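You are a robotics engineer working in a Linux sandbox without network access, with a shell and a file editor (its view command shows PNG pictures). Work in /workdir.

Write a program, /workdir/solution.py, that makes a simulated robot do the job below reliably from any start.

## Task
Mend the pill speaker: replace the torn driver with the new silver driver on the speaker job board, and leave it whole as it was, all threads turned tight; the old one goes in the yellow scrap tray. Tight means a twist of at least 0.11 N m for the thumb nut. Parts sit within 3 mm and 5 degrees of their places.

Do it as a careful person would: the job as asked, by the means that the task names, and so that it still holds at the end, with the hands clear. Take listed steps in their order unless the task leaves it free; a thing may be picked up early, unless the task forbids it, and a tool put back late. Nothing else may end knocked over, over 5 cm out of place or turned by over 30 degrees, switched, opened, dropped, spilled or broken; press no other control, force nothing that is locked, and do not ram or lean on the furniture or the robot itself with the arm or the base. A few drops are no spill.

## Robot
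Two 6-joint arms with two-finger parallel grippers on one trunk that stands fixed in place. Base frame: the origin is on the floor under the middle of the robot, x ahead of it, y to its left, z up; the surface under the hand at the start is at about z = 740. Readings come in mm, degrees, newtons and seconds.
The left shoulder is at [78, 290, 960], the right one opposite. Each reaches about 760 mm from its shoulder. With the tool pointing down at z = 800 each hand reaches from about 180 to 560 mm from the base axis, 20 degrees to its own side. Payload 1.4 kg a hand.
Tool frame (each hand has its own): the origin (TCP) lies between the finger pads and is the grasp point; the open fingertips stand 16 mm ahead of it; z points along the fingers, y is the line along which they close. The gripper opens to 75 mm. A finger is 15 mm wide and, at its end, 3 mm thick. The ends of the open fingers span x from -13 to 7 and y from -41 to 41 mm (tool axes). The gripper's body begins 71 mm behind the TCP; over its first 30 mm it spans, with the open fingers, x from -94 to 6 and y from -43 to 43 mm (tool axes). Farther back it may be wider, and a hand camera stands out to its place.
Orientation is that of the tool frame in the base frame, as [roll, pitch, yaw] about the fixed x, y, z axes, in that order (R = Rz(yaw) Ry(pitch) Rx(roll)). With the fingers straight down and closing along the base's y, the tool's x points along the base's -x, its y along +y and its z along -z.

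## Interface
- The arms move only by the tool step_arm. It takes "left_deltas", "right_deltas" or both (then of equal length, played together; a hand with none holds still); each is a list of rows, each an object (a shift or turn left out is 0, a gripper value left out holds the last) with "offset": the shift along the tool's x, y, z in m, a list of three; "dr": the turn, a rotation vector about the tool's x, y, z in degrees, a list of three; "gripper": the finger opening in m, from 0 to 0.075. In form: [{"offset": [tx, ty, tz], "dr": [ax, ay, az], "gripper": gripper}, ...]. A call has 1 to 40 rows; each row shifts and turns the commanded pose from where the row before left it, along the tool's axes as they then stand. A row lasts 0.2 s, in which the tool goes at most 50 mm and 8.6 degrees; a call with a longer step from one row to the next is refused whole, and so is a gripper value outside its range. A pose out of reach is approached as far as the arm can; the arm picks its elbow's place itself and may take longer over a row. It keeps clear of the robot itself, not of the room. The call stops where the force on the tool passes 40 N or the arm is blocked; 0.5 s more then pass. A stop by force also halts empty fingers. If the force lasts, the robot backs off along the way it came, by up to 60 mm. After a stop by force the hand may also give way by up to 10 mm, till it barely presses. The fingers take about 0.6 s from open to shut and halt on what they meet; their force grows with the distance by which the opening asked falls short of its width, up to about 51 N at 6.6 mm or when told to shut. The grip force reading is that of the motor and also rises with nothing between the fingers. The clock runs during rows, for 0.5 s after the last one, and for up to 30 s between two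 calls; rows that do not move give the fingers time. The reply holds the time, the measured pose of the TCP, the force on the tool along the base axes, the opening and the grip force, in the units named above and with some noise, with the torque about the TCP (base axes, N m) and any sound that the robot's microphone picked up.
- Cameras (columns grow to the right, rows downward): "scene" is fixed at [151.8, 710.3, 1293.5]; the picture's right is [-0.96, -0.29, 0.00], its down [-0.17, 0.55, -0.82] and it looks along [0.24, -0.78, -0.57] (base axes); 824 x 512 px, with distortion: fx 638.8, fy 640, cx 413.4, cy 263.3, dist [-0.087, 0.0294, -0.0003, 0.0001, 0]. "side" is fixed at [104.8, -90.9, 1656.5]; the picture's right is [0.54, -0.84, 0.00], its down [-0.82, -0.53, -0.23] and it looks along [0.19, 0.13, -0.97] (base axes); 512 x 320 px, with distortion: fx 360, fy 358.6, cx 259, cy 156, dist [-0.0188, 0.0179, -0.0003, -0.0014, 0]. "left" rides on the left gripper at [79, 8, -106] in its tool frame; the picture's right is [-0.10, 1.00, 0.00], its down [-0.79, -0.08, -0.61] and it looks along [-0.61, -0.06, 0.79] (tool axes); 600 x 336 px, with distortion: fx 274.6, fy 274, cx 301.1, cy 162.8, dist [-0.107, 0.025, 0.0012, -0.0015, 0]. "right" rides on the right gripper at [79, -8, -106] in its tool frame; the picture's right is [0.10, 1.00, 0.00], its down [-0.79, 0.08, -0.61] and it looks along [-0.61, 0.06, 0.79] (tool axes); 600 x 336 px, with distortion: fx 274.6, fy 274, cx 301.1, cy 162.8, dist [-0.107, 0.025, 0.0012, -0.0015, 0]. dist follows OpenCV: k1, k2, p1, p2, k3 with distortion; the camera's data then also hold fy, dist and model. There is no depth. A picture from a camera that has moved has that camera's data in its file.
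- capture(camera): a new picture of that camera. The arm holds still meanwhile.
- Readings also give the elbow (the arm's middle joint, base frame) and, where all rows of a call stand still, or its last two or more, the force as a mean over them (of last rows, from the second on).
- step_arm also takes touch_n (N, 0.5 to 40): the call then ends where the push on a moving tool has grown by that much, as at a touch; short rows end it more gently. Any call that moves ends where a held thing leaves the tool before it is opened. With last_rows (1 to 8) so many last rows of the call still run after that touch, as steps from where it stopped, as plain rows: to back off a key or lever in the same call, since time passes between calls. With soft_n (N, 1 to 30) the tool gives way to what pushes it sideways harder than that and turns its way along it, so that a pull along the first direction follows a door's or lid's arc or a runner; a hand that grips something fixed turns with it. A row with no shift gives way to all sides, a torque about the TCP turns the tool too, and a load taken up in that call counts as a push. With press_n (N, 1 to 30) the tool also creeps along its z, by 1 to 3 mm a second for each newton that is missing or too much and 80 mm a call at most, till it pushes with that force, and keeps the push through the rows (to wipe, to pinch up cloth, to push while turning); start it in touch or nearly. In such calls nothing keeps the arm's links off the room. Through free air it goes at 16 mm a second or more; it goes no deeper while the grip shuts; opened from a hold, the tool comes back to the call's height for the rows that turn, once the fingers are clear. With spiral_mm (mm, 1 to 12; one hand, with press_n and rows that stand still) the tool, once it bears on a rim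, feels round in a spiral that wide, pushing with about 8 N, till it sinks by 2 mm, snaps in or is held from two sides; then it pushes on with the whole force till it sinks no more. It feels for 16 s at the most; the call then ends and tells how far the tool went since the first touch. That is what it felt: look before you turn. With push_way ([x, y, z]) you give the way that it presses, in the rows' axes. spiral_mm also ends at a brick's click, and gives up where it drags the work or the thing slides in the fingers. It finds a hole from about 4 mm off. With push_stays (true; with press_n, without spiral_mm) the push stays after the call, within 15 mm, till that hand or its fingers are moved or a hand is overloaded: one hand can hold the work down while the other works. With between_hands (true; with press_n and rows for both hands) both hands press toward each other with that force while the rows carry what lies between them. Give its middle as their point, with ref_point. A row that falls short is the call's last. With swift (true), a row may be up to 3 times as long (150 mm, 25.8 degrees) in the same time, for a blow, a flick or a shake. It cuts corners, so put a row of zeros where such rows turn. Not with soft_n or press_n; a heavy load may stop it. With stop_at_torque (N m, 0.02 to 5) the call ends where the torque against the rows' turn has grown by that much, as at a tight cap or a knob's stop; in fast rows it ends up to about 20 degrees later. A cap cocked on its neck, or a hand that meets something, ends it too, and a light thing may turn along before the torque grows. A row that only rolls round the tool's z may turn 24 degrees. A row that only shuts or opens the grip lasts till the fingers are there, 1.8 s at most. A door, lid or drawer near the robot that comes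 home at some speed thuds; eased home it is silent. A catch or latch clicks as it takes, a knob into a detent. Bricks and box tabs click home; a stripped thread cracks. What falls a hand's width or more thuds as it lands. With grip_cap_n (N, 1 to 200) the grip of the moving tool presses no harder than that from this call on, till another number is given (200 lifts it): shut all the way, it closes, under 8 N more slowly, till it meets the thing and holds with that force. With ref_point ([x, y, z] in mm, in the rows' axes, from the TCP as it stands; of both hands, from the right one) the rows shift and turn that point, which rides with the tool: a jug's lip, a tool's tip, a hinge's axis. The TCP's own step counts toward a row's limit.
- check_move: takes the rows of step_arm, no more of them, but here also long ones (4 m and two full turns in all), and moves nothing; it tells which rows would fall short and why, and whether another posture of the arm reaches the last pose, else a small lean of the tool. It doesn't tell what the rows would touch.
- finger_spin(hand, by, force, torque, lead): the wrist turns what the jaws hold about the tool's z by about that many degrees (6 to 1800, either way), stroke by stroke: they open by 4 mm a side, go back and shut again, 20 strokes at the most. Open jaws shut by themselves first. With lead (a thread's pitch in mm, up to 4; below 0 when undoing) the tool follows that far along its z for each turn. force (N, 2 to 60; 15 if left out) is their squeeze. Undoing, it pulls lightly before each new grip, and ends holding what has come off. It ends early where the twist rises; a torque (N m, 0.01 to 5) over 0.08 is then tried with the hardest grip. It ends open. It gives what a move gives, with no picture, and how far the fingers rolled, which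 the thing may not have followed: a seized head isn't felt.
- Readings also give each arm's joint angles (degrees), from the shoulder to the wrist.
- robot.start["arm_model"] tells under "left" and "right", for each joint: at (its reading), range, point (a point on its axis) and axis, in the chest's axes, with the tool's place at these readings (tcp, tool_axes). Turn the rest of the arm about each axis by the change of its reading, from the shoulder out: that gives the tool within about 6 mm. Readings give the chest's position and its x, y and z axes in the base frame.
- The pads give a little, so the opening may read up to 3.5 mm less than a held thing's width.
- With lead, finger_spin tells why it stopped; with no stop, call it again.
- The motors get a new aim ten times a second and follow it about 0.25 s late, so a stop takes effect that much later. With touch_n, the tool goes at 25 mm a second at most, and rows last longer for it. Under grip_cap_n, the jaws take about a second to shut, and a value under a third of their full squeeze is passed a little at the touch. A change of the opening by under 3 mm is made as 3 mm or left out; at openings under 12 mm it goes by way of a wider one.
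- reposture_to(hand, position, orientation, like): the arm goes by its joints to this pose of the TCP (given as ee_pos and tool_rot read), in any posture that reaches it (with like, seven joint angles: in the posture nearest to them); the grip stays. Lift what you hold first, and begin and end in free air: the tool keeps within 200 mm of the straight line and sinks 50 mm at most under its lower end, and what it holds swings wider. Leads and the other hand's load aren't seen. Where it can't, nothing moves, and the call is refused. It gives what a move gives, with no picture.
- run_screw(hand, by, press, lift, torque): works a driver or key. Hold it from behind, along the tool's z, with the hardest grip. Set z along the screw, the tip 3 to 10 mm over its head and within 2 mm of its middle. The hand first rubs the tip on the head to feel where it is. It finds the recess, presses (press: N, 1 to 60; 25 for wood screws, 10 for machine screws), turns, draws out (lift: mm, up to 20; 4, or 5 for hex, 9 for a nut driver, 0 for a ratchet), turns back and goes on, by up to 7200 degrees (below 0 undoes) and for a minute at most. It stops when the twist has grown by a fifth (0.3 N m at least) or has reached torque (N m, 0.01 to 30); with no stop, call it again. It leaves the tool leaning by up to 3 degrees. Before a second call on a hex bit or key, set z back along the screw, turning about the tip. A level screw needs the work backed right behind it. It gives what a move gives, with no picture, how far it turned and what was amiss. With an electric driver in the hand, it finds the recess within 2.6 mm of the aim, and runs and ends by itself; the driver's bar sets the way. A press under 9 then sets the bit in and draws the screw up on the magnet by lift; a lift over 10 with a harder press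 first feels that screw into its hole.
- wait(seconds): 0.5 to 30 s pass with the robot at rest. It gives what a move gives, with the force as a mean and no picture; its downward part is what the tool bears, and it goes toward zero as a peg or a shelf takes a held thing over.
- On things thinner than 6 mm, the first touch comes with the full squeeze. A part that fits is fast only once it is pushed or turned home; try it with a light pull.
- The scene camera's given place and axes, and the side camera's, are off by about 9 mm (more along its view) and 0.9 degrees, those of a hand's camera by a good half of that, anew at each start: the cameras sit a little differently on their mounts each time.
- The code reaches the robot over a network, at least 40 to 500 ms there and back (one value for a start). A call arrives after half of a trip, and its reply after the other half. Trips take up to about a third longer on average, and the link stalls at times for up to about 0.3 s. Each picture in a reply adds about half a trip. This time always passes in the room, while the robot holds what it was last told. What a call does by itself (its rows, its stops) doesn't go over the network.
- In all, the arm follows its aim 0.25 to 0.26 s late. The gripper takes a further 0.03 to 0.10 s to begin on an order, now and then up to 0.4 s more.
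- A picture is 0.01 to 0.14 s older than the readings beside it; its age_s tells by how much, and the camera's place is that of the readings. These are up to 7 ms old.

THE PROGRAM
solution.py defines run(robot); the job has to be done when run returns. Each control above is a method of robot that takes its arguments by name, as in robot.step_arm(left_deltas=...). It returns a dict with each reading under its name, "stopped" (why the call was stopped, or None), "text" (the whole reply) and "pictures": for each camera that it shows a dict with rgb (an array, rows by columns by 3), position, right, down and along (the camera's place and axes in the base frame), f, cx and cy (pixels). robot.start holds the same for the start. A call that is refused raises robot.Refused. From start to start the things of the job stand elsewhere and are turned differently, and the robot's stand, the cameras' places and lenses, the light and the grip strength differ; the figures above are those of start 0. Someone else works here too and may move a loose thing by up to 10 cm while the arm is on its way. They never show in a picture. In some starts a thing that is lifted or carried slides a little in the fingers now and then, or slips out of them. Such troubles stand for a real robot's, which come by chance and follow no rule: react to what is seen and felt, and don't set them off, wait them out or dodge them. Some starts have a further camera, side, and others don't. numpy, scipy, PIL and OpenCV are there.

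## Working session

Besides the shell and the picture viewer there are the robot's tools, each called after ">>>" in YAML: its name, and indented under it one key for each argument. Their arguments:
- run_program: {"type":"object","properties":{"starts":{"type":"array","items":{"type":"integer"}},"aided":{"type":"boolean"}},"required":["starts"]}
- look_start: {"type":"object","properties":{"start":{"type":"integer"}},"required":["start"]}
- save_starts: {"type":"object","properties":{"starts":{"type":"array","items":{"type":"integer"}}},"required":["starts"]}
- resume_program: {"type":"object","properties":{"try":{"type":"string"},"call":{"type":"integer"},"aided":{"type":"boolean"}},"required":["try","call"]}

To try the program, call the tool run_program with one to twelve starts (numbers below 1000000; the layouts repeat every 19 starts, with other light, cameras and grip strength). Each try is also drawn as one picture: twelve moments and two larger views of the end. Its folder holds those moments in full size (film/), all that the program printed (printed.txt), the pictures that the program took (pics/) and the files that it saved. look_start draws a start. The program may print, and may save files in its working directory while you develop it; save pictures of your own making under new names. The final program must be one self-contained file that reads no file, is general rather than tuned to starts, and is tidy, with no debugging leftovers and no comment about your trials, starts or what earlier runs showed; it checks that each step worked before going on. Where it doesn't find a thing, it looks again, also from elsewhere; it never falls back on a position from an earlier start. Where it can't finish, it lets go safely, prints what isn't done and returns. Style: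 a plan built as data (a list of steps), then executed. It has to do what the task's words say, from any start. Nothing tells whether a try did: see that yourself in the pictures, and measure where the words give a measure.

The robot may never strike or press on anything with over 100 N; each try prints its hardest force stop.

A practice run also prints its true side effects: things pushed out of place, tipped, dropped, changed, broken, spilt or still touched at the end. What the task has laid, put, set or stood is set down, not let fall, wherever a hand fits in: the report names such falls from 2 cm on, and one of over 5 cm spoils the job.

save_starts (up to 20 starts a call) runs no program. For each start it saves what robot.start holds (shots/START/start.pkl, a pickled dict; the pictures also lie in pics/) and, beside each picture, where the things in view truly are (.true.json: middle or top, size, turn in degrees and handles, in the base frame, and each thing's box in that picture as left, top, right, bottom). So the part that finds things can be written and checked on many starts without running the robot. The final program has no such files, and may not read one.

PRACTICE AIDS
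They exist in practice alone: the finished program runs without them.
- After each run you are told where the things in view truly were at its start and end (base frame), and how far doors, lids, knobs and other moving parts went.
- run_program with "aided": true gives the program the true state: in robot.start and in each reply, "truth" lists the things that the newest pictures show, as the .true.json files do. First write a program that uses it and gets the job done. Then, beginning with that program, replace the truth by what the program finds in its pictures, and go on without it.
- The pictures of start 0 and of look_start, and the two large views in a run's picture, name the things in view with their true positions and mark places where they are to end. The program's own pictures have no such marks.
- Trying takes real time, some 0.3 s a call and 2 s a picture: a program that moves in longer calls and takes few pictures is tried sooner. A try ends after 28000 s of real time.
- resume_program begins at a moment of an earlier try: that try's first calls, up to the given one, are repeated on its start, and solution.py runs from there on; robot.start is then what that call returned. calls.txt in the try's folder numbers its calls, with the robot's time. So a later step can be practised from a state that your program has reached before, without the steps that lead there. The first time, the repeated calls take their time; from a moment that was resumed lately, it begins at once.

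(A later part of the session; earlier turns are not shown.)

>>> run_program:
  starts: [44,45,46,47,50,53,56,39,42,49,54,38]
  aided: true

```text
start 44: the program ran to its end; ended at 1606 s after 762 calls; force stops 0; side effects: none; picture: runs/075_start44/film.png
truly, at the start (base frame, mm): pill speaker housing middle [521.0, 153.0, 776.0], turned -102.0 degrees; silver driver middle [417.0, 238.0, 762.0], turned -165.0 degrees; pill speaker grille middle [521.0, 153.0, 790.0], turned -102.0 degrees; yellow scrap tray top [521.0, -95.0, 753.0], turned 90.0 degrees; parts rest middle [366.0, 140.0, 756.0], turned -90.0 degrees; solder reel middle [331.0, -240.0, 754.0], turned -85.0 degrees; speaker job board middle [461.0, 140.0, 744.0], turned -90.0 degrees; scrap tray middle [521.0, -95.0, 759.0], turned -90.0 degrees; solder reel middle [331.0, -326.0, 754.0], turned -94.0 degrees; flux tin middle [331.0, -410.0, 755.0], turned -90.0 degrees
truly, at the end (base frame, mm): pill speaker housing middle [515.0, 157.0, 776.0], turned -101.0 degrees; silver driver middle [524.0, 204.0, 775.0], turned 169.0 degrees; pill speaker grille middle [515.0, 157.0, 790.0], turned -101.0 degrees; torn driver middle [520.0, -93.0, 766.0], turned -60.0 degrees; yellow scrap tray top [521.0, -95.0, 753.0], turned 90.0 degrees; solder reel middle [331.0, -326.0, 754.0], turned -94.0 degrees; flux tin middle [331.0, -410.0, 755.0], turned -90.0 degrees; solder reel middle [331.0, -240.0, 754.0], turned -85.0 degrees; parts rest middle [366.0, 140.0, 756.0], turned -90.0 degrees; speaker job board middle [461.0, 140.0, 744.0], turned -90.0 degrees; wooden caddy middle [571.0, -330.0, 762.0], turned -90.0 degrees; scrap tray middle [521.0, -95.0, 759.0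], turned -90.0 degrees
    trouble: the plate doesn't sit right
    trouble: the tray isn't to be found
DONE call 762 t 1606.0

start 45: the program ran to its end; ended at 1471 s after 583 calls; force stops 0; side effects: none; picture: runs/075_start45/film.png
truly, at the start (base frame, mm): pill speaker housing middle [375.0, 89.0, 776.0], turned -95.0 degrees; silver driver middle [279.0, 300.0, 762.0], turned -154.0 degrees; pill speaker grille middle [375.0, 89.0, 790.0], turned -95.0 degrees; yellow scrap tray top [298.0, -128.0, 753.0], turned 173.0 degrees; scrap tray middle [298.0, -128.0, 759.0], turned -7.0 degrees; parts rest middle [217.0, 50.0, 756.0], turned -90.0 degrees; speaker job board middle [312.0, 50.0, 744.0], turned -90.0 degrees; speaker leaflet middle [611.0, 50.0, 873.0], turned -84.0 degrees; solder reel middle [181.0, -340.0, 754.0], turned -85.0 degrees; solder reel middle [181.0, -426.0, 754.0], turned -94.0 degrees
truly, at the end (base frame, mm): pill speaker housing middle [381.0, 89.0, 776.0], turned -97.0 degrees; silver driver middle [388.0, 136.0, 775.0], turned 173.0 degrees; pill speaker grille middle [381.0, 89.0, 790.0], turned -98.0 degrees; torn driver middle [303.0, -127.0, 766.0], turned 24.0 degrees; yellow scrap tray top [298.0, -128.0, 753.0], turned 173.0 degrees; solder reel middle [181.0, -340.0, 754.0], turned -85.0 degrees; solder reel middle [181.0, -426.0, 754.0], turned -94.0 degrees; scrap tray middle [298.0, -128.0, 759.0], turned -7.0 degrees; wooden caddy middle [421.0, -430.0, 762.0], turned -90.0 degrees; flux tin middle [181.0, -510.0, 755.0], turned -90.0 degrees; parts rest middle [217.0, 50.0, 756.0], turned -90.0 degrees; speaker job board middle [312.0, 50.0, 744.0], turned -90.0 degrees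; blue cloth middle [597.0, 384.0, 762.0], its own corners [[616.0, 322.0, 741.0], [536.0, 292.0, 758.0], [568.0, 447.0, 741.0], [738.0, 339.0, 760.0]], 19% lying open
DONE call 583 t 1471.0

start 46: the program ran to its end; ended at 1365 s after 650 calls; force stops 0; side effects: none; picture: runs/075_start46/film.png
truly, at the start (base frame, mm): pill speaker housing middle [415.0, 34.0, 776.0], turned -79.0 degrees; silver driver middle [354.0, 247.0, 762.0], turned 63.0 degrees; pill speaker grille middle [415.0, 34.0, 790.0], turned -79.0 degrees; yellow scrap tray top [250.0, -116.0, 753.0], turned 54.0 degrees; scrap tray middle [250.0, -116.0, 759.0], turned -126.0 degrees; speaker job board middle [312.0, -7.0, 744.0], turned -89.0 degrees; parts rest middle [217.0, -8.0, 756.0], turned -89.0 degrees; speaker leaflet middle [613.0, -61.0, 873.0], turned -95.0 degrees; solder reel middle [181.0, -476.0, 754.0], turned -94.0 degrees; wooden caddy middle [421.0, -480.0, 762.0], turned -90.0 degrees; blue cloth middle [597.0, 334.0, 762.0], its own corners [[616.0, 272.0, 741.0], [536.0, 241.0, 758.0], [568.0, 397.0, 741.0], [738.0, 289.0, 760.0]], 19% lying open
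truly, at the end (base frame, mm): pill speaker housing middle [347.0, 74.0, 776.0], turned -104.0 degrees; silver driver middle [359.0, 120.0, 775.0], turned -105.0 degrees; silver driver middle [335.0, 28.0, 775.0], turned -104.0 degrees; driver gasket middle [347.0, 74.0, 787.0], turned -105.0 degrees; clamp plate middle [347.0, 75.0, 796.0], turned -105.0 degrees; thumb nut middle [296.0, 302.0, 754.0], turned -81.0 degrees; thumb nut middle [323.0, -16.0, 801.0], turned -137.0 degrees; pill speaker grille middle [433.0, -23.0, 768.0], turned -90.0 degrees; torn driver middle [255.0, -113.0, 766.0], turned -156.0 degrees; yellow scrap tray top [251.0, -116.0, 753.0], turned 54.0 degrees; speaker job board middle [312.0, -7.0, 744.0], turned -89.0 degrees; parts rest middle [217.0, -8.0, 756.0], turned -89.0 degrees; scrap tray middle [251.0, -116.0, 759.0], turned -126.0 degrees; speaker leaflet middle [613.0, -61.0, 873.0], turned -95.0 degrees; blue cloth middle [597.0, 334.0, 762.0], its own corners [[616.0, 272.0, 741.0], [536.0, 241.0, 758.0], [568.0, 397.0, 741.0], [738.0, 289.0, 760.0]], 19% lying open; solder reel middle [181.0, -390.0, 754.0], turned -85.0 degrees
    trouble: the left arm fell short of its rows
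    trouble: the tray isn't to be found
    trouble: the tray isn't to be found
    trouble: the tray isn't to be found
    trouble: the tray isn't to be found
    trouble: the tray isn't to be found
FAILED at 14 screw the second thumb nut tight call 650

start 47: the program ran to its end; ended at 2217 s after 984 calls; force stops 0; side effects: none; picture: runs/075_start47/film.png
truly, at the start (base frame, mm): pill speaker housing middle [418.0, 62.0, 776.0], turned -98.0 degrees; silver driver middle [407.0, 256.0, 762.0], turned 23.0 degrees; pill speaker grille middle [418.0, 62.0, 790.0], turned -98.0 degrees; yellow scrap tray top [266.0, -34.0, 753.0], turned 62.0 degrees; scrap tray middle [266.0, -34.0, 759.0], turned -118.0 degrees; speaker job board middle [308.0, 98.0, 744.0], turned -92.0 degrees; parts rest middle [213.0, 102.0, 756.0], turned -92.0 degrees; solder reel middle [181.0, -290.0, 754.0], turned -85.0 degrees; speaker leaflet middle [629.0, 17.0, 873.0], turned -91.0 degrees; wooden caddy middle [421.0, -380.0, 762.0], turned -90.0 degrees; solder reel middle [181.0, -376.0, 754.0], turned -94.0 degrees; blue cloth middle [597.0, 434.0, 762.0], its own corners [[616.0, 372.0, 741.0], [536.0, 341.0, 758.0], [568.0, 497.0, 741.0], [738.0, 389.0, 760.0]], 19% lying open
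truly, at the end (base frame, mm): pill speaker housing middle [417.0, 62.0, 776.0], turned -98.0 degrees; silver driver middle [425.0, 109.0, 775.0], turned 83.0 degrees; pill speaker grille middle [417.0, 62.0, 790.0], turned -98.0 degrees; torn driver middle [268.0, -35.0, 766.0], turned 152.0 degrees; yellow scrap tray top [266.0, -33.0, 753.0], turned 62.0 degrees; solder reel middle [181.0, -290.0, 754.0], turned -85.0 degrees; solder reel middle [181.0, -376.0, 754.0], turned -94.0 degrees; wooden caddy middle [421.0, -380.0, 762.0], turned -90.0 degrees; parts rest middle [213.0, 102.0, 756.0], turned -92.0 degrees; speaker job board middle [308.0, 98.0, 744.0], turned -92.0 degrees; scrap tray middle [266.0, -33.0, 759.0], turned -118.0 degrees; blue cloth middle [597.0, 434.0, 762.0], its own corners [[616.0, 372.0, 741.0], [536.0, 341.0, 758.0], [568.0, 497.0, 741.0], [738.0, 389.0, 760.0]], 19% lying open
    trouble: the plate doesn't sit right
    trouble: the plate doesn't sit right
    trouble: the plate isn't between the fingers
    trouble: the plate isn't between the fingers
DONE call 984 t 2217.3

start 50: the program ran to its end; ended at 512 s after 267 calls; force stops 0; side effects: none; picture: runs/075_start50/film.png
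truly, at the start (base frame, mm): pill speaker housing middle [467.0, 118.0, 776.0], turned -84.0 degrees; silver driver middle [528.0, 341.0, 762.0], turned 134.0 degrees; pill speaker grille middle [467.0, 118.0, 790.0], turned -84.0 degrees; yellow scrap tray top [366.0, -2.0, 753.0], turned -88.0 degrees; scrap tray middle [366.0, -2.0, 759.0], turned 92.0 degrees; parts rest middle [308.0, 147.0, 756.0], turned -87.0 degrees; solder reel middle [281.0, -240.0, 754.0], turned -85.0 degrees; speaker job board middle [402.0, 151.0, 744.0], turned -87.0 degrees; solder reel middle [281.0, -326.0, 754.0], turned -94.0 degrees; flux tin middle [281.0, -410.0, 755.0], turned -90.0 degrees; wooden caddy middle [521.0, -330.0, 762.0], turned -90.0 degrees; speaker leaflet middle [714.0, 136.0, 873.0], turned -90.0 degrees
truly, at the end (base frame, mm): pill speaker housing middle [421.0, 239.0, 776.0], turned -88.0 degrees; silver driver middle [528.0, 341.0, 762.0], turned 134.0 degrees; pill speaker grille middle [421.0, 239.0, 790.0], turned -88.0 degrees; yellow scrap tray top [366.0, -2.0, 753.0], turned -88.0 degrees; speaker job board middle [402.0, 151.0, 744.0], turned -87.0 degrees; parts rest middle [308.0, 147.0, 756.0], turned -87.0 degrees; scrap tray middle [366.0, -2.0, 759.0], turned 92.0 degrees; speaker leaflet middle [714.0, 136.0, 873.0], turned -90.0 degrees; blue cloth middle [697.0, 484.0, 762.0], its own corners [[716.0, 422.0, 741.0], [636.0, 391.0, 758.0], [668.0, 547.0, 741.0], [838.0, 439.0, 760.0]], 19% lying open
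    trouble: the right camera doesn't find the grille
    trouble: the right camera doesn't find the grille
    trouble: the right camera doesn't find the grille
    trouble: the right camera doesn't find the grille
    trouble: the right camera doesn't find the grille
    trouble: the right camera doesn't find the grille
FAILED at 3 bring the speaker within reach of both arms call 267

start 53: the program ran to its end; ended at 1272 s after 601 calls; force stops 0; side effects: none; picture: runs/075_start53/film.png
truly, at the start (base frame, mm): pill speaker housing middle [489.0, 148.0, 776.0], turned -72.0 degrees; silver driver middle [382.0, 339.0, 762.0], turned -101.0 degrees; pill speaker grille middle [489.0, 148.0, 790.0], turned -72.0 degrees; yellow scrap tray top [453.0, -131.0, 753.0], turned 88.0 degrees; parts rest middle [305.0, 109.0, 756.0], turned -92.0 degrees; speaker job board middle [400.0, 106.0, 744.0], turned -92.0 degrees; scrap tray middle [453.0, -131.0, 759.0], turned -92.0 degrees; solder reel middle [281.0, -290.0, 754.0], turned -85.0 degrees; solder reel middle [281.0, -376.0, 754.0], turned -94.0 degrees
truly, at the end (base frame, mm): pill speaker housing middle [483.0, 148.0, 776.0], turned -72.0 degrees; silver driver middle [469.0, 194.0, 775.0], turned -72.0 degrees; pill speaker grille middle [483.0, 148.0, 790.0], turned -72.0 degrees; torn driver middle [454.0, -127.0, 766.0], turned -91.0 degrees; yellow scrap tray top [453.0, -131.0, 753.0], turned 88.0 degrees; solder reel middle [281.0, -290.0, 754.0], turned -85.0 degrees; solder reel middle [281.0, -376.0, 754.0], turned -94.0 degrees; flux tin middle [281.0, -460.0, 755.0], turned -90.0 degrees; parts rest middle [305.0, 109.0, 756.0], turned -92.0 degrees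; speaker job board middle [400.0, 106.0, 744.0], turned -92.0 degrees; scrap tray middle [453.0, -131.0, 759.0], turned -92.0 degrees; wooden caddy middle [521.0, -380.0, 762.0], turned -90.0 degrees
DONE call 601 t 1271.5

start 56: the program ran to its end; ended at 1650 s after 718 calls; force stops 0; side effects: none; picture: runs/075_start56/film.png
truly, at the start (base frame, mm): pill speaker housing middle [422.0, 134.0, 776.0], turned -74.0 degrees; silver driver middle [435.0, 399.0, 762.0], turned 168.0 degrees; pill speaker grille middle [422.0, 134.0, 790.0], turned -74.0 degrees; yellow scrap tray top [378.0, -89.0, 753.0], turned 90.0 degrees; speaker job board middle [318.0, 146.0, 744.0], turned -90.0 degrees; scrap tray middle [378.0, -89.0, 759.0], turned -90.0 degrees; parts rest middle [223.0, 147.0, 756.0], turned -90.0 degrees; solder reel middle [181.0, -240.0, 754.0], turned -85.0 degrees; solder reel middle [181.0, -326.0, 754.0], turned -94.0 degrees; speaker leaflet middle [623.0, 139.0, 873.0], turned -90.0 degrees; wooden caddy middle [421.0, -330.0, 762.0], turned -90.0 degrees; blue cloth middle [597.0, 484.0, 762.0], its own corners [[616.0, 422.0, 741.0], [536.0, 391.0, 758.0], [568.0, 547.0, 741.0], [738.0, 439.0, 760.0]], 19% lying open
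truly, at the end (base frame, mm): pill speaker housing middle [421.0, 135.0, 776.0], turned -73.0 degrees; silver driver middle [408.0, 181.0, 775.0], turned 108.0 degrees; pill speaker grille middle [421.0, 135.0, 790.0], turned -73.0 degrees; torn driver middle [371.0, -92.0, 766.0], turned -150.0 degrees; yellow scrap tray top [379.0, -88.0, 753.0], turned 90.0 degrees; solder reel middle [181.0, -326.0, 754.0], turned -94.0 degrees; solder reel middle [181.0, -240.0, 754.0], turned -85.0 degrees; flux tin middle [181.0, -410.0, 755.0], turned -90.0 degrees; wooden caddy middle [421.0, -330.0, 762.0], turned -90.0 degrees; parts rest middle [224.0, 147.0, 756.0], turned -90.0 degrees; speaker job board middle [319.0, 147.0, 744.0], turned -90.0 degrees; scrap tray middle [379.0, -88.0, 759.0], turned -90.0 degrees; speaker leaflet middle [623.0, 139.0, 873.0], turned -90.0 degrees; blue cloth middle [597.0, 484.0, 762.0], its own corners [[616.0, 422.0, 741.0], [536.0, 391.0, 758.0], [568.0, 547.0, 741.0], [738.0, 439.0, 760.0]], 19% lying open
    trouble: the plate doesn't sit right
DONE call 718 t 1649.4

start 39: the program ran to its end; ended at 1182 s after 621 calls; force stops 0; side effects: none; picture: runs/075_start39/film.png
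truly, at the start (base frame, mm): pill speaker housing middle [526.0, 89.0, 776.0], turned -63.0 degrees; silver driver middle [494.0, 327.0, 762.0], turned -148.0 degrees; pill speaker grille middle [526.0, 89.0, 790.0], turned -63.0 degrees; yellow scrap tray top [521.0, -138.0, 753.0], turned 90.0 degrees; parts rest middle [368.0, 98.0, 756.0], turned -90.0 degrees; solder reel middle [331.0, -290.0, 754.0], turned -85.0 degrees; speaker job board middle [463.0, 98.0, 744.0], turned -90.0 degrees; scrap tray middle [521.0, -138.0, 759.0], turned -90.0 degrees; solder reel middle [331.0, -376.0, 754.0], turned -94.0 degrees; flux tin middle [331.0, -460.0, 755.0], turned -90.0 degrees; wooden caddy middle [571.0, -380.0, 762.0], turned -90.0 degrees
truly, at the end (base frame, mm): pill speaker housing middle [499.0, 179.0, 776.0], turned -104.0 degrees; silver driver middle [494.0, 327.0, 762.0], turned -148.0 degrees; silver driver middle [487.0, 132.0, 775.0], turned -104.0 degrees; driver gasket middle [498.0, 178.0, 787.0], turned -104.0 degrees; clamp plate middle [341.0, 262.0, 755.0], turned -90.0 degrees; thumb nut middle [572.0, 328.0, 754.0], turned 13.0 degrees; thumb nut middle [553.0, 388.0, 754.0], turned -2.0 degrees; pill speaker grille middle [442.0, -6.0, 768.0], turned -180.0 degrees; torn driver middle [510.0, 225.0, 775.0], turned -104.0 degrees; yellow scrap tray top [521.0, -138.0, 753.0], turned 90.0 degrees; parts rest middle [368.0, 98.0, 756.0], turned -90.0 degrees; speaker job board middle [463.0, 98.0, 744.0], turned -90.0 degrees; scrap tray middle [521.0, -138.0, 759.0], turned -90.0 degrees; solder reel middle [331.0, -290.0, 754.0], turned -85.0 degrees; solder reel middle [331.0, -376.0, 754.0], turned -94.0 degrees
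    trouble: the left arm stopped in row 10 (left hand): the held thing left the tool
    trouble: there is no room for the parts
    trouble: there is no room for the parts
    trouble: there is no room for the parts
    trouble: there is no room for the parts
    trouble: there is no room for the parts
FAILED at 8 take the gasket out call 621

start 42: the program ran to its end; ended at 1657 s after 715 calls; force stops 0; side effects: none; picture: runs/075_start42/film.png
truly, at the start (base frame, mm): pill speaker housing middle [508.0, 34.0, 776.0], turned -96.0 degrees; silver driver middle [382.0, 114.0, 762.0], turned 41.0 degrees; pill speaker grille middle [508.0, 34.0, 790.0], turned -96.0 degrees; yellow scrap tray top [411.0, -195.0, 753.0], turned -60.0 degrees; parts rest middle [310.0, -5.0, 756.0], turned -91.0 degrees; scrap tray middle [411.0, -195.0, 759.0], turned 120.0 degrees; speaker job board middle [405.0, -7.0, 744.0], turned -91.0 degrees; solder reel middle [281.0, -390.0, 754.0], turned -85.0 degrees; solder reel middle [281.0, -476.0, 754.0], turned -94.0 degrees; speaker leaflet middle [710.0, -66.0, 873.0], turned -96.0 degrees
truly, at the end (base frame, mm): pill speaker housing middle [503.0, 32.0, 776.0], turned -97.0 degrees; silver driver middle [508.0, 79.0, 775.0], turned -97.0 degrees; pill speaker grille middle [503.0, 32.0, 790.0], turned -97.0 degrees; torn driver middle [405.0, -190.0, 766.0], turned -60.0 degrees; yellow scrap tray top [411.0, -195.0, 753.0], turned -60.0 degrees; solder reel middle [281.0, -390.0, 754.0], turned -85.0 degrees; solder reel middle [281.0, -476.0, 754.0], turned -94.0 degrees; scrap tray middle [411.0, -195.0, 759.0], turned 120.0 degrees; flux tin middle [281.0, -560.0, 755.0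], turned -90.0 degrees; wooden caddy middle [521.0, -480.0, 762.0], turned -90.0 degrees; parts rest middle [311.0, -5.0, 756.0], turned -91.0 degrees; speaker job board middle [406.0, -7.0, 744.0], turned -91.0 degrees
    trouble: the left arm fell short of its rows
DONE call 715 t 1657.0

start 49: the program ran to its end; ended at 1370 s after 659 calls; force stops 0; side effects: none; picture: runs/075_start49/film.png
truly, at the start (base frame, mm): pill speaker housing middle [402.0, 87.0, 776.0], turned -79.0 degrees; silver driver middle [422.0, 287.0, 762.0], turned -58.0 degrees; pill speaker grille middle [402.0, 87.0, 790.0], turned -79.0 degrees; yellow scrap tray top [433.0, -106.0, 753.0], turned 95.0 degrees; parts rest middle [267.0, 54.0, 756.0], turned -89.0 degrees; scrap tray middle [433.0, -106.0, 759.0], turned -85.0 degrees; speaker job board middle [362.0, 55.0, 744.0], turned -89.0 degrees; solder reel middle [231.0, -340.0, 754.0], turned -85.0 degrees; speaker leaflet middle [657.0, 33.0, 873.0], turned -89.0 degrees; solder reel middle [231.0, -426.0, 754.0], turned -94.0 degrees; wooden caddy middle [471.0, -430.0, 762.0], turned -90.0 degrees
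truly, at the end (base frame, mm): pill speaker housing middle [402.0, 87.0, 776.0], turned -79.0 degrees; silver driver middle [393.0, 134.0, 775.0], turned -79.0 degrees; pill speaker grille middle [402.0, 87.0, 790.0], turned -79.0 degrees; torn driver middle [437.0, -103.0, 766.0], turned -85.0 degrees; yellow scrap tray top [434.0, -106.0, 753.0], turned 95.0 degrees; solder reel middle [231.0, -340.0, 754.0], turned -85.0 degrees; solder reel middle [231.0, -426.0, 754.0], turned -94.0 degrees; flux tin middle [231.0, -510.0, 755.0], turned -90.0 degrees; wooden caddy middle [471.0, -430.0, 762.0], turned -90.0 degrees; parts rest middle [267.0, 54.0, 756.0], turned -89.0 degrees; scrap tray middle [434.0, -106.0, 759.0], turned -85.0 degrees; speaker job board middle [362.0, 55.0, 744.0], turned -89.0 degrees; blue cloth middle [647.0, 384.0, 762.0], its own corners [[666.0, 322.0, 741.0], [586.0, 292.0, 758.0], [618.0, 447.0, 741.0], [788.0, 339.0, 760.0]], 19% lying open
    trouble: the left arm fell short of its rows
DONE call 659 t 1369.8

start 54: the program ran to its end; ended at 451 s after 239 calls; force stops 0; side effects: none; picture: runs/075_start54/film.png
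truly, at the start (base frame, mm): pill speaker housing middle [273.0, 263.0, 776.0], turned -83.0 degrees; silver driver middle [367.0, 139.0, 762.0], turned -5.0 degrees; pill speaker grille middle [273.0, 263.0, 790.0], turned -83.0 degrees; yellow scrap tray top [412.0, -80.0, 753.0], turned 53.0 degrees; parts rest middle [246.0, 87.0, 756.0], turned -89.0 degrees; speaker job board middle [341.0, 88.0, 744.0], turned -89.0 degrees; scrap tray middle [412.0, -80.0, 759.0], turned -127.0 degrees; solder reel middle [231.0, -290.0, 754.0], turned -85.0 degrees; blue cloth middle [647.0, 434.0, 762.0], its own corners [[666.0, 372.0, 741.0], [586.0, 341.0, 758.0], [618.0, 497.0, 741.0], [788.0, 389.0, 760.0]], 19% lying open; speaker leaflet middle [653.0, 75.0, 873.0], turned -90.0 degrees
truly, at the end (base frame, mm): pill speaker housing middle [443.0, 244.0, 776.0], turned -89.0 degrees; silver driver middle [367.0, 139.0, 762.0], turned -5.0 degrees; pill speaker grille middle [443.0, 244.0, 790.0], turned -89.0 degrees; yellow scrap tray top [412.0, -80.0, 753.0], turned 53.0 degrees; speaker job board middle [341.0, 88.0, 744.0], turned -89.0 degrees; speaker leaflet middle [653.0, 75.0, 873.0], turned -90.0 degrees; parts rest middle [246.0, 87.0, 756.0], turned -89.0 degrees; scrap tray middle [412.0, -80.0, 759.0], turned -127.0 degrees; blue cloth middle [647.0, 434.0, 762.0], its own corners [[666.0, 372.0, 741.0], [586.0, 341.0, 758.0], [618.0, 497.0, 741.0], [788.0, 389.0, 760.0]], 19% lying open
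    trouble: the right camera doesn't find the grille
    trouble: the right camera doesn't find the grille
    trouble: the right camera doesn't find the grille
    trouble: the right camera doesn't find the grille
    trouble: the right camera doesn't find the grille
    trouble: the right camera doesn't find the grille
FAILED at 3 bring the speaker within reach of both arms call 239

start 38: the program ran to its end; ended at 1330 s after 650 calls; force stops 0; side effects: none; picture: runs/075_start38/film.png
truly, at the start (base frame, mm): pill speaker housing middle [405.0, 91.0, 776.0], turned -109.0 degrees; silver driver middle [323.0, 259.0, 762.0], turned -83.0 degrees; pill speaker grille middle [405.0, 91.0, 790.0], turned -109.0 degrees; yellow scrap tray top [291.0, -118.0, 753.0], turned 148.0 degrees; scrap tray middle [291.0, -118.0, 759.0], turned -32.0 degrees; parts rest middle [220.0, 44.0, 756.0], turned -89.0 degrees; speaker job board middle [315.0, 46.0, 744.0], turned -89.0 degrees; solder reel middle [181.0, -340.0, 754.0], turned -85.0 degrees; speaker leaflet middle [612.0, 62.0, 873.0], turned -90.0 degrees
truly, at the end (base frame, mm): pill speaker housing middle [397.0, 93.0, 776.0], turned -110.0 degrees; silver driver middle [414.0, 138.0, 775.0], turned 70.0 degrees; pill speaker grille middle [397.0, 93.0, 790.0], turned -110.0 degrees; torn driver middle [296.0, -113.0, 766.0], turned -152.0 degrees; yellow scrap tray top [292.0, -118.0, 753.0], turned 148.0 degrees; solder reel middle [181.0, -340.0, 754.0], turned -85.0 degrees; wooden caddy middle [421.0, -430.0, 762.0], turned -90.0 degrees; scrap tray middle [292.0, -118.0, 759.0], turned -32.0 degrees; parts rest middle [220.0, 44.0, 756.0], turned -89.0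 degrees; speaker job board middle [315.0, 46.0, 744.0], turned -89.0 degrees; blue cloth middle [597.0, 384.0, 762.0], its own corners [[616.0, 322.0, 741.0], [536.0, 292.0, 758.0], [568.0, 447.0, 741.0], [738.0, 339.0, 760.0]], 19% lying open; speaker leaflet middle [612.0, 62.0, 873.0], turned -90.0 degrees
    trouble: the left arm fell short of its rows
DONE call 650 t 1330.1
```

```bash
cd /workdir && cp -r src src_075; grep -n TROUBLE runs/075_start*/log.txt | cut -c1-230 | head -50; ls -la runs/075_start46 | head -40
```

```text
runs/075_start38/log.txt:249:   TROUBLE the left arm fell short of its rows  @ put_in:2004/screw:1929/swing_back:1859/stroke:1831/send:2176/send:662
runs/075_start39/log.txt:139:   TROUBLE the left arm stopped in row 10 (left hand): the held thing left the tool  @ take_out:1985/pick:1570/rise:729/move:678/send:2176/send:659
runs/075_start39/log.txt:160:   TROUBLE there is no room for the parts  @ _run_module_as_main:203/_run_code:88/<module>:75/take_out:1976/get_ready:1972
runs/075_start39/log.txt:184:   TROUBLE there is no room for the parts  @ _run_module_as_main:203/_run_code:88/<module>:75/take_out:1976/get_ready:1972
runs/075_start39/log.txt:208:   TROUBLE there is no room for the parts  @ _run_module_as_main:203/_run_code:88/<module>:75/take_out:1976/get_ready:1972
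runs/075_start39/log.txt:232:   TROUBLE there is no room for the parts  @ _run_module_as_main:203/_run_code:88/<module>:75/take_out:1976/get_ready:1972
runs/075_start39/log.txt:256:   TROUBLE there is no room for the parts  @ _run_module_as_main:203/_run_code:88/<module>:75/take_out:1976/get_ready:1972
runs/075_start42/log.txt:295:   TROUBLE the left arm fell short of its rows  @ put_in:2004/screw:1929/swing_back:1859/stroke:1831/send:2176/send:662
runs/075_start44/log.txt:229:   TROUBLE the plate doesn't sit right  @ _run_code:88/<module>:75/put_in:2008/fit:1725
runs/075_start44/log.txt:247:   TROUBLE the tray isn't to be found  @ <module>:75/regroup:2055/survey:1187
runs/075_start46/log.txt:251:   TROUBLE the left arm fell short of its rows  @ put_in:2004/screw:1929/swing_back:1859/stroke:1831/send:2176/send:662
runs/075_start46/log.txt:264:   TROUBLE the tray isn't to be found  @ <module>:75/regroup:2055/survey:1187
runs/075_start46/log.txt:278:   TROUBLE the tray isn't to be found  @ <module>:75/regroup:2055/survey:1187
runs/075_start46/log.txt:292:   TROUBLE the tray isn't to be found  @ <module>:75/regroup:2055/survey:1187
runs/075_start46/log.txt:306:   TROUBLE the tray isn't to be found  @ <module>:75/regroup:2055/survey:1187
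runs/075_start46/log.txt:320:   TROUBLE the tray isn't to be found  @ <module>:75/regroup:2055/survey:1187
runs/075_start47/log.txt:224:   TROUBLE the plate doesn't sit right  @ _run_code:88/<module>:75/put_in:2008/fit:1725
runs/075_start47/log.txt:267:   TROUBLE the plate doesn't sit right  @ _run_code:88/<module>:75/put_in:2008/fit:1725
runs/075_start47/log.txt:291:   TROUBLE the plate isn't between the fingers  @ put_in:2008/fit:1704/fetch:1638/pick:1555
runs/075_start47/log.txt:315:   TROUBLE the plate isn't between the fingers  @ put_in:2008/fit:1704/fetch:1638/pick:1555
runs/075_start49/log.txt:263:   TROUBLE the left arm fell short of its rows  @ put_in:2004/screw:1929/swing_back:1859/stroke:1831/send:2176/send:662
runs/075_start50/log.txt:34:   TROUBLE the right camera doesn't find the grille  @ _run_code:88/<module>:75/get_ready:1967/learn_arms:1127
runs/075_start50/log.txt:50:   TROUBLE the right camera doesn't find the grille  @ _run_code:88/<module>:75/get_ready:1967/learn_arms:1127
runs/075_start50/log.txt:66:   TROUBLE the right camera doesn't find the grille  @ _run_code:88/<module>:75/get_ready:1967/learn_arms:1127
runs/075_start50/log.txt:82:   TROUBLE the right camera doesn't find the grille  @ _run_code:88/<module>:75/get_ready:1967/learn_arms:1127
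runs/075_start50/log.txt:98:   TROUBLE the right camera doesn't find the grille  @ _run_code:88/<module>:75/get_ready:1967/learn_arms:1127
runs/075_start50/log.txt:114:   TROUBLE the right camera doesn't find the grille  @ _run_code:88/<module>:75/get_ready:1967/learn_arms:1127
runs/075_start54/log.txt:33:   TROUBLE the right camera doesn't find the grille  @ _run_code:88/<module>:75/get_ready:1967/learn_arms:1127
runs/075_start54/log.txt:50:   TROUBLE the right camera doesn't find the grille  @ _run_code:88/<module>:75/get_ready:1967/learn_arms:1127
runs/075_start54/log.txt:67:   TROUBLE the right camera doesn't find the grille  @ _run_code:88/<module>:75/get_ready:1967/learn_arms:1127
runs/075_start54/log.txt:84:   TROUBLE the right camera doesn't find the grille  @ _run_code:88/<module>:75/get_ready:1967/learn_arms:1127
runs/075_start54/log.txt:101:   TROUBLE the right camera doesn't find the grille  @ _run_code:88/<module>:75/get_ready:1967/learn_arms:1127
runs/075_start54/log.txt:118:   TROUBLE the right camera doesn't find the grille  @ _run_code:88/<module>:75/get_ready:1967/learn_arms:1127
runs/075_start56/log.txt:238:   TROUBLE the plate doesn't sit right  @ _run_code:88/<module>:75/put_in:2008/fit:1725
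total 70684
drwxr-xr-x   4 agent agent     4096 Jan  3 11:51 .
drwxr-xr-x 151 agent agent     4096 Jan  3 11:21 ..
-rw-r--r--   1 agent agent    13522 Jan  1  1970 calls.txt
-rw-r--r--   1 agent agent    53444 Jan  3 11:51 end.pkl
drwxr-xr-x   2 agent agent     4096 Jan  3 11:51 film
-rw-r--r--   1 agent agent  1399921 Jan  1  1970 film.png
-rw-r--r--   1 agent agent  2771442 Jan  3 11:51 fits.pkl
-rw-r--r--   1 agent agent    21761 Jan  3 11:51 log.txt
-rw-r--r--   1 agent agent   280859 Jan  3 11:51 moves.pkl
drwxr-xr-x   2 agent agent    20480 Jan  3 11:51 pics
-rw-r--r--   1 agent agent      304 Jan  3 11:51 printed.txt
-rw-r--r--   1 agent agent    31114 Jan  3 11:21 s00.pkl
-rw-r--r--   1 agent agent    32546 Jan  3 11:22 s01.pkl
-rw-r--r--   1 agent agent    38500 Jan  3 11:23 s02.pkl
-rw-r--r--   1 agent agent    39827 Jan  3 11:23 s03.pkl
-rw-r--r--   1 agent agent    53116 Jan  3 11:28 s04.pkl
-rw-r--r--   1 agent agent    53287 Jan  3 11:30 s05.pkl
-rw-r--r--   1 agent agent    53295 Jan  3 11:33 s06.pkl
-rw-r--r--   1 agent agent    53303 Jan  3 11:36 s07.pkl
-rw-r--r--   1 agent agent    53298 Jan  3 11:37 s08.pkl
-rw-r--r--   1 agent agent    53293 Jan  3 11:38 s09.pkl
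-rw-r--r--   1 agent agent    53297 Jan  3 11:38 s10.pkl
-rw-r--r--   1 agent agent    53450 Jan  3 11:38 s11.pkl
-rw-r--r--   1 agent agent    53444 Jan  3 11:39 s12.pkl
-rw-r--r--   1 agent agent    53444 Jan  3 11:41 s13.pkl
-rw-r--r--   1 agent agent    53444 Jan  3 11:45 s14.pkl
-rw-r--r--   1 agent agent   118704 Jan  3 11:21 solution.py
-rw-r--r--   1 agent agent 66888024 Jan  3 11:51 views.pkl
```

```bash
cd /workdir && cat src/55_plan.py src/50_bench.py
```

```text
# ---------------------------------------------------------------- choosing places, arms and grasps

Way = namedtuple("Way", "ease arm grasp pose jaws", defaults=[None])     # jaws: width and opening, if not as usual
# The two hands at the grille, in the speaker's frame: as close together as they can be, and farther apart.
STANCES = [(hand_at(-38 - 3 * k, 0, 18, 0, 30), hand_at(40 + 3 * k, 0, 51, 180, 49 + 2 * k)) for k in range(4)]
(HOLD, PULL), HOLD_OUT, PULL_OUT = STANCES[0], at(-35, 0, 65), at(30, 0, 40)


def effort(start, poses):
    """What a carry from a pose to each of some poses costs, in units of ease."""
    return norm(poses[:, :2, 3] - start[:2, 3], axis=1) / 80 + abs(wrapped(yaw_of(poses) - yaw_of(start))) / 60


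class Planner(Eyes):
    """Where the speaker is worked on, where its parts wait, and which hand takes them how."""

    def __init__(self, robot):
        super().__init__(robot)
        self.pending = [self.parts[name] for name in ("grille", "gasket", "plate", "torn driver", "new driver",
                                                      "first nut", "second nut")]     # these may yet need a spot

    def spots(self, part, blocks):
        """The free poses for a part on the board, and the room round each."""
        (pose, half), step = self.board, 15 if part.long else 20
        grid = np.meshgrid(*(np.arange(-size, size, step) for size in half), np.arange(0, 360, 15 if part.long else 30))
        poses, (spine, radius) = pose @ at(grid[0].ravel(), grid[1].ravel(), 0, grid[2].ravel()), part.spine()
        points = placed_all(poses, spine)
        room = np.minimum(self.room(points, blocks) - radius, self.inside(points).min(-1) - radius + 12)
        return poses[room > 4], room[room > 4]

    def ways(self, part, poses, host=None):
        """For each arm and grasp that can hold a part at one of the poses, in a host or on the board: the best."""
        blocks, housed, found = self.blocks(part, host), host is self.speaker, {}
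        for arm in [self.worker] if housed else self.arms:
            for heading in part.headings:
                for lean in (0,) if housed else (0, 15, 28):
                    grasp = part.grasp(heading, lean)
                    ease = self.reach(arm, poses @ grasp, blocks, part.opening, part.hover) - lean / 4
                    if housed and "driver" in part.name:
                        ease[abs(wrapped(heading_of(poses @ grasp) - yaw_of(host.pose), 180)) > 45] = -90
                    if ease.max() > -10:
                        found[arm.side, heading, lean] = Way(ease.max(), arm, grasp, poses[ease.argmax()])
        return found

    def takers(self, part):
        """The ways of taking a part from where it is."""
        if part is self.grille and part.seated:
            _, holder, frame = self.pull()
            return {"pull": Way(EASY, holder.other, inv(self.where(part)) @ frame @ PULL, None)}
        return self.ways(part, self.where(part)[None], self.speaker if self.housed(part) else None)

    def givers(self, part):
        """The ways of bringing a part to where it belongs in the end."""
        if part.name == "torn driver":
            return self.ways(part, self.tray.pose @ at(z=4, yaw=np.arange(0, 360, 30)), self.tray)
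        seat = self.parts["torn driver"].seat if part.seat is None else part.seat
        turns = [0] if part.long else np.arange(0, 360, 90)
        return self.ways(part, self.speaker.pose @ seat @ at(yaw=turns), self.speaker)

    def resting_place(self, part, takers, givers, kept=True):
        """The best spot that one of the takers reaches and one of the givers too, as a way; None if there is none.

        With kept, it stays off the spots that are kept for other parts."""
        blocks = self.blocks(part, kept=kept)
        spots, room = self.spots(part, blocks)
        if not (len(spots) and takers and givers):
            return None
        tables = {}
        for key, way in {**takers, **givers}.items():
            tables[key] = self.reach(way.arm, spots @ way.grasp, blocks, part.opening, part.hover)
        there, onward = (np.array([np.minimum(way.ease, tables[key]) for key, way in ways.items()])
                         for ways in (takers, givers))
        ease = np.minimum(room, np.minimum(there.max(0), onward.max(0)))
        costs = effort(self.where(part), spots) + (0 if part.spot is None else effort(part.spot, spots).clip(0, 1.5))
        best = (ease + (room.clip(0, 45) + there.max(0) + onward.max(0)) / 8 - costs).argmax()
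        way = list(takers.values())[there[:, best].argmax()]
        return way._replace(ease=ease[best], pose=spots[best]) if ease[best] > -10 else None

    def last_resort(self, part, givers):
        """A way of taking a part that lies badly, by any handle, leaning more and closer to things; or None."""
        blocks, leans = self.blocks(part, self.housed(part) and self.speaker, unseen=False), np.arange(-24, 37, 12)
        found = []
        for arm, (heading, along, across) in product(self.arms, part.handles()):
            grasps = np.array([part.grasp(heading, lean, along) for lean in leans])
            tools = self.where(part) @ grasps
            eases = self.reach(arm, tools, blocks, across + 13, part.hover)
            eases -= (abs(along) + abs(leans) + 200 * abs(tools[:, 2, 1])) / 15
            found.append(Way(eases.max(), arm, grasps[eases.argmax()], None, (across, across + 13)))
        return next((way for way in sorted(found, key=lambda way: -way.ease) if way.ease > -30
                     and self.resting_place(part, {"odd": way._replace(ease=EASY)}, givers, False)), None)

    @staticmethod
    def direct(takers, givers):
        """The best way that both takes a part and brings it to its place, or None."""
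        shared = [way._replace(ease=min(way.ease, takers[key].ease)) for key, way in givers.items() if key in takers]
        return max(shared, key=lambda way: way.ease, default=None)

    def allot(self, order):
        """Keep a spot for each part that will need one, in that order; returns the ease of the tightest."""
        routes = [(part, self.takers(part), self.givers(part)) for part in order]
        for _ in range(2):
            eases = [EASY]
            for part, takers, givers in routes:
                way = self.direct(takers, givers) if "driver" in part.name else None
                if way is None or way.ease < 6:
                    way = self.resting_place(part, takers, givers)
                    part.spot = None if way is None else way.pose
                    eases.append(-90 if way is None else way.ease if part.long else way.ease + 10)
                else:
                    part.spot = None
            if min(eases) >= EASY - 2 or min(eases) < -10:
                break
        return min(eases)

    def keep_spots(self, spots=None):
        for part in self.pending:
            part.spot = spots and spots[part.name]

    def kept_spots(self):
        return {part.name: part.spot for part in self.pending}

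    def reallot(self):
        """See that the kept spots still do, else allot them anew in other orders; returns the ease of the tightest."""
        long, small = ([part for part in self.pending if part.long == kind] for kind in (True, False))
        results = [(self.allot(self.pending), self.kept_spots())]
        for order in permutations(long):
            if results[-1][0] > 6:
                break
            self.keep_spots()
            results.append((self.allot([*order, *small]), self.kept_spots()))
        ease, spots = max(results, key=lambda result: result[0])
        self.keep_spots(spots)
        return ease

    def pulls(self, places):
        """For either arm as the holder: the ease of drawing the grille off at each place, and the frames for it."""
        blocks = self.blocks(self.speaker)
        for holder in self.arms:
            frames = places @ at(yaw=180 * (places[:, 1, 0] * holder.sign > 0))
            eases = [self.reach(holder, frames @ HOLD, blocks), self.reach(holder, frames @ HOLD_OUT @ HOLD, blocks) + 6,
                     self.reach(holder.other, frames @ PULL, blocks, hover=60),
                     self.reach(holder.other, frames @ PULL_OUT @ PULL, blocks) + 6]
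            yield np.min(eases, 0), holder, frames

    def pull(self):
        options = [(ease[0], holder, frames[0]) for ease, holder, frames in self.pulls(self.speaker.pose[None])]
        return max(options, key=lambda option: (option[0] > 0) * (30 * (option[1] is self.holder) + option[0]))

    def carries(self, places):
        """For each place, the best way of carrying the speaker there, and its ease."""
        speaker, blocks = self.speaker, self.blocks(self.speaker)
        ways = [way for way in self.takers(speaker).values() if way.arm.learned]
        table = np.array([np.minimum(way.ease, self.reach(way.arm, places @ way.grasp, blocks, hover=speaker.hover))
                          for way in ways] + [np.full(len(places), -90)])
        return [(ways + [None])[index] for index in table.argmax(0)], table.max(0)

    def choose_place(self):
        """Choose the place for the speaker, the arm that works in it, and the spots for its parts."""
        start, blocks = self.speaker.pose, self.blocks(self.speaker)
        places, room = self.spots(self.speaker, blocks)
        near = abs(wrapped(yaw_of(places) - yaw_of(start))) < 70
        places, room = np.vstack([start[None], places[near]]), np.r_[EASY, room[near]]
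        costs = effort(start, places) + 3 * (np.arange(len(places)) > 0)
        room[1:] = np.minimum(room[1:], self.carries(places[1:])[1] + 12)
        studs = placed_all(places, np.array([[x, 0, 63] for x in STUDS])).reshape(-1, 3)
        pulls = [(ease, holder) for ease, holder, _ in self.pulls(places)] if self.grille in self.pending else [(EASY, None)]
        options = []
        for worker in self.arms:
            sweeps = self.reach(worker, hand_at(*studs.T, worker.bearing(studs)), blocks, 36, 47).reshape(-1, 2).min(1)
            for ease, holder in pulls:
                ease = np.minimum(np.minimum(room, sweeps), ease)
                options += [(ease[k] - costs[k], ease[k], k, worker, holder) for k in np.nonzero(ease > 3)[0]]
        tried = []
        for bound, ease, k, self.worker, self.holder in sorted(options, key=lambda option: -option[0]):
            if len(tried) == 14 or tried and bound < max(item[0] for item in tried) + 1:
                break
            if not any(effort(place, places[k:k + 1])[0] < 0.6 and roles == (self.worker, self.holder)
                       for _, place, roles, _ in tried):
                self.speaker.pose = places[k]
                self.keep_spots()
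                ease = min(ease, self.allot(self.pending))
                tried.append((ease - costs[k], places[k], (self.worker, self.holder), self.kept_spots()))
        self.speaker.pose = start
        if not tried:
            raise Trouble("there is no room to work on the speaker")
        _, place, (self.worker, self.holder), spots = max(tried, key=lambda item: item[0])
        self.keep_spots(spots)
        return place


# ---------------------------------------------------------------- the bench, and moving over it

SHELF_X = 182                       # the robot's own base plate stands out over the bench this far
BODY = [(at(), (SHELF_X + 10, 600), 868), (at(78, 290), (60, 60), 1100), (at(78, -290), (60, 60), 1100)]
HOME = (270, 320, 960)
EASY = 20                           # so many mm or joint degrees to spare are enough


def placed_all(poses, points):
    return points @ np.swapaxes(poses[..., :3, :3], -1, -2) + poses[..., None, :3, 3]


def hand_points(opening):
    """The corners of the fingers, the gripper's body, its camera and the wrist, in the tool frame."""
    finger = np.array([[6, 3, 16], [-6, 3, 16], [5, 8, -12], [-25, 7, -6], [-49, 12, -32], [5, 22, -47]])
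    side = np.vstack([finger + [0, opening / 2, 0], [[-94, 43, -71], [6, 55, -71], [100, 22, -95], [-44, 40, -190]]])
    return np.vstack([side, side * [1, -1, 1], [[0, 0, 16], [-49, 0, -32]]])


def beside(points, block):
    """How far points are from a block (pose, half length and width, top), seen from above."""
    pose, half, _ = block
    return norm((abs((points[..., :2] - pose[:2, 3]) @ pose[:2, :2]) - half).clip(0), axis=-1)


class Bench:
    """The two arms, and what is known of the things before them."""

    def __init__(self, robot):
        self.robot = robot
        self.left, self.right = self.arms = Arm(robot, "left"), Arm(robot, "right")
        self.left.other, self.right.other = self.right, self.left
        self.parts, self.clutter, self.surroundings = make_parts(), [], []
        self.speaker, self.grille, self.tray = (self.parts[name] for name in ("speaker", "grille", "tray"))
        self.board = self.worker = self.holder = self.place = self.origin = None
        self.sightings, self.stands, self.barred = [], [], []

    def where(self, part):
        if part.held is not None:
            return next(arm for arm in self.arms if arm.part is part).pose @ part.held
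        return self.where(self.speaker) @ part.seat if part.seated else part.pose

    def loose(self):
        return [part for part in self.parts.values() if not part.seated and part.held is None and part.pose is not None]

    def housed(self, part):
        """Whether a part is in or on the housing."""
        spot = placed(inv(self.speaker.pose), self.where(part)[:3, 3])
        return part is not self.speaker and abs(spot[0]) < 115 and abs(spot[1]) < 29

    def blocks(self, *skip, kept=False, unseen=True):
        """What stands on the board; with kept, also the spots kept for parts; with unseen, what may stand round it."""
        things = [(part, part.pose) for part in self.loose()]
        if kept:
            things += [(part, part.spot) for part in self.parts.values() if part.spot is not None]
        return BODY + self.clutter + self.surroundings * unseen + [
            (pose, np.array(part.size[:2]) / 2, pose[2, 3] + part.size[2]) for part, pose in things if part not in skip]

    @staticmethod
    def room(points, blocks):
        """The least clearance of each set of points; being above a block counts threefold."""
        return np.min([np.maximum(beside(points, block), 3 * (points[..., 2] - block[2])).min(-1)
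                       for block in blocks], 0)

    def reach(self, arm, tools, blocks, opening=75, hover=0):
        """What a hand has to spare at each tool pose: in its joints, round it, and for its camera's sight."""
        other = (at(HOME[0], -arm.sign * HOME[1]), (110, 80), 2000)
        ease = np.minimum(EASY, 2 * (placed_all(tools, arm.given_mount[None, :3, 3])[:, 0, 0] - SHELF_X + 12))
        ease = np.minimum(ease, arm.sign * placed_all(tools, WRIST[None])[:, 0, 1] + HOME[1] - 165)
        ease[abs(wrapped(heading_of(tools) - arm.bearing(tools[:, :3, 3]))) > 125] = -90
        ease[(hand_points(opening) @ tools[:, 2, :3].T).min(0) + tools[:, 2, 3] < BOARD - 3] = -90
        for pose in (pose for side, pose in self.barred if side == arm.side):
            near = norm(tools[:, :2, 3] - pose[:2, 3], axis=1) + abs(wrapped(heading_of(tools) - heading_of(pose))) < 45
            ease[near] = np.minimum(ease[near], 1)
        for measure in (lambda poses: self.room(placed_all(poses, hand_points(opening)), blocks + [other]),
                        lambda poses: arm.solve(poses)[1], lambda poses: arm.solve(raised(poses, hover))[1] + 6):
            good = ease >= 0
            if good.any():
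                ease[good] = np.minimum(ease[good], measure(tools[good]))
        return np.where(ease > 0, ease, -90)

    def travel(self, arm, goal, grip=None):
        """Take a hand to a pose, with the other one out of the way."""
        if arm.other.part is None:
            self.park(arm.other)
        self.cross(arm, goal, grip)

    def cross(self, arm, goal, grip=None):
        """Go to a pose over all that is in the way; what is carried stays as low as it can."""
        if arm.unsure:
            arm.reset()
        part, body = arm.part, hand_points(75)
        speed, margin = (45, 30) if part is None else (20, 12)
        if part is not None:
            length, width, _ = part.size
            under = [[x, y, -part.sag] for x in np.linspace(-length / 2, length / 2, 7) for y in (-width / 2, width / 2)]
            body = np.vstack([body, placed(part.held, under)])
        poses = np.array([arm.pose] + arm.line(arm.pose, goal, speed))
        for _ in range(2):
            points = placed_all(poses, body)
            floor = np.full(points.shape[:2], BOARD + (-4 if part is self.speaker else 18))
            for block in self.blocks():
                floor = np.where(beside(points, block) < 20, np.maximum(floor, block[2]), floor)
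            lifts = ndi.maximum_filter1d((floor + margin - points[..., 2]).max(1).clip(0), 3)
            poses = arm.drawn_in(raised(poses, lifts))
        try:
            arm.move(*poses, *arm.drawn_in(goal[None]), speed=speed * 1.2, grip=grip, free=part is not self.speaker)
        except Blocked:
            self.barred.append((arm.side, goal))
            raise

    def park(self, arm):
        if not arm.parked:
            self.cross(arm, hand_at(HOME[0], arm.sign * HOME[1], HOME[2]))
            arm.parked = True

    @staticmethod
    def pushes(joints, forces):
        """The arguments of step_arm for both hands to push with forces, at joints; both are given by arm."""
        rows = {arm.side + "_deltas": arm.pushing(joints[arm], force) for arm, force in forces.items()}
        length = max(map(len, rows.values())) + 2
        return {name: part + [STILL] * (length - len(part)) for name, part in rows.items()}

    def push_both(self, joints, forces):
        """Push with both hands at once; returns what was heard."""
        reply = self.left.call(self.robot.step_arm, **self.pushes(joints, forces))
        heard = reply["text"].partition("heard: ")[2].partition("\n")[0]
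        if reply["stopped"] and "pop" not in heard:
            raise Trouble(f"the arms {reply['stopped'].split(';')[0]}")
        return heard

    def keep_clear(self, joints, forces):
        """Whether the arms' aims would keep clear of each other in such a push."""
        aims = self.left.aim, self.right.aim
        text = self.robot.check_move(**self.pushes(joints, forces))["text"]
        self.left.aim, self.right.aim = aims
        return "other arm" not in text
```

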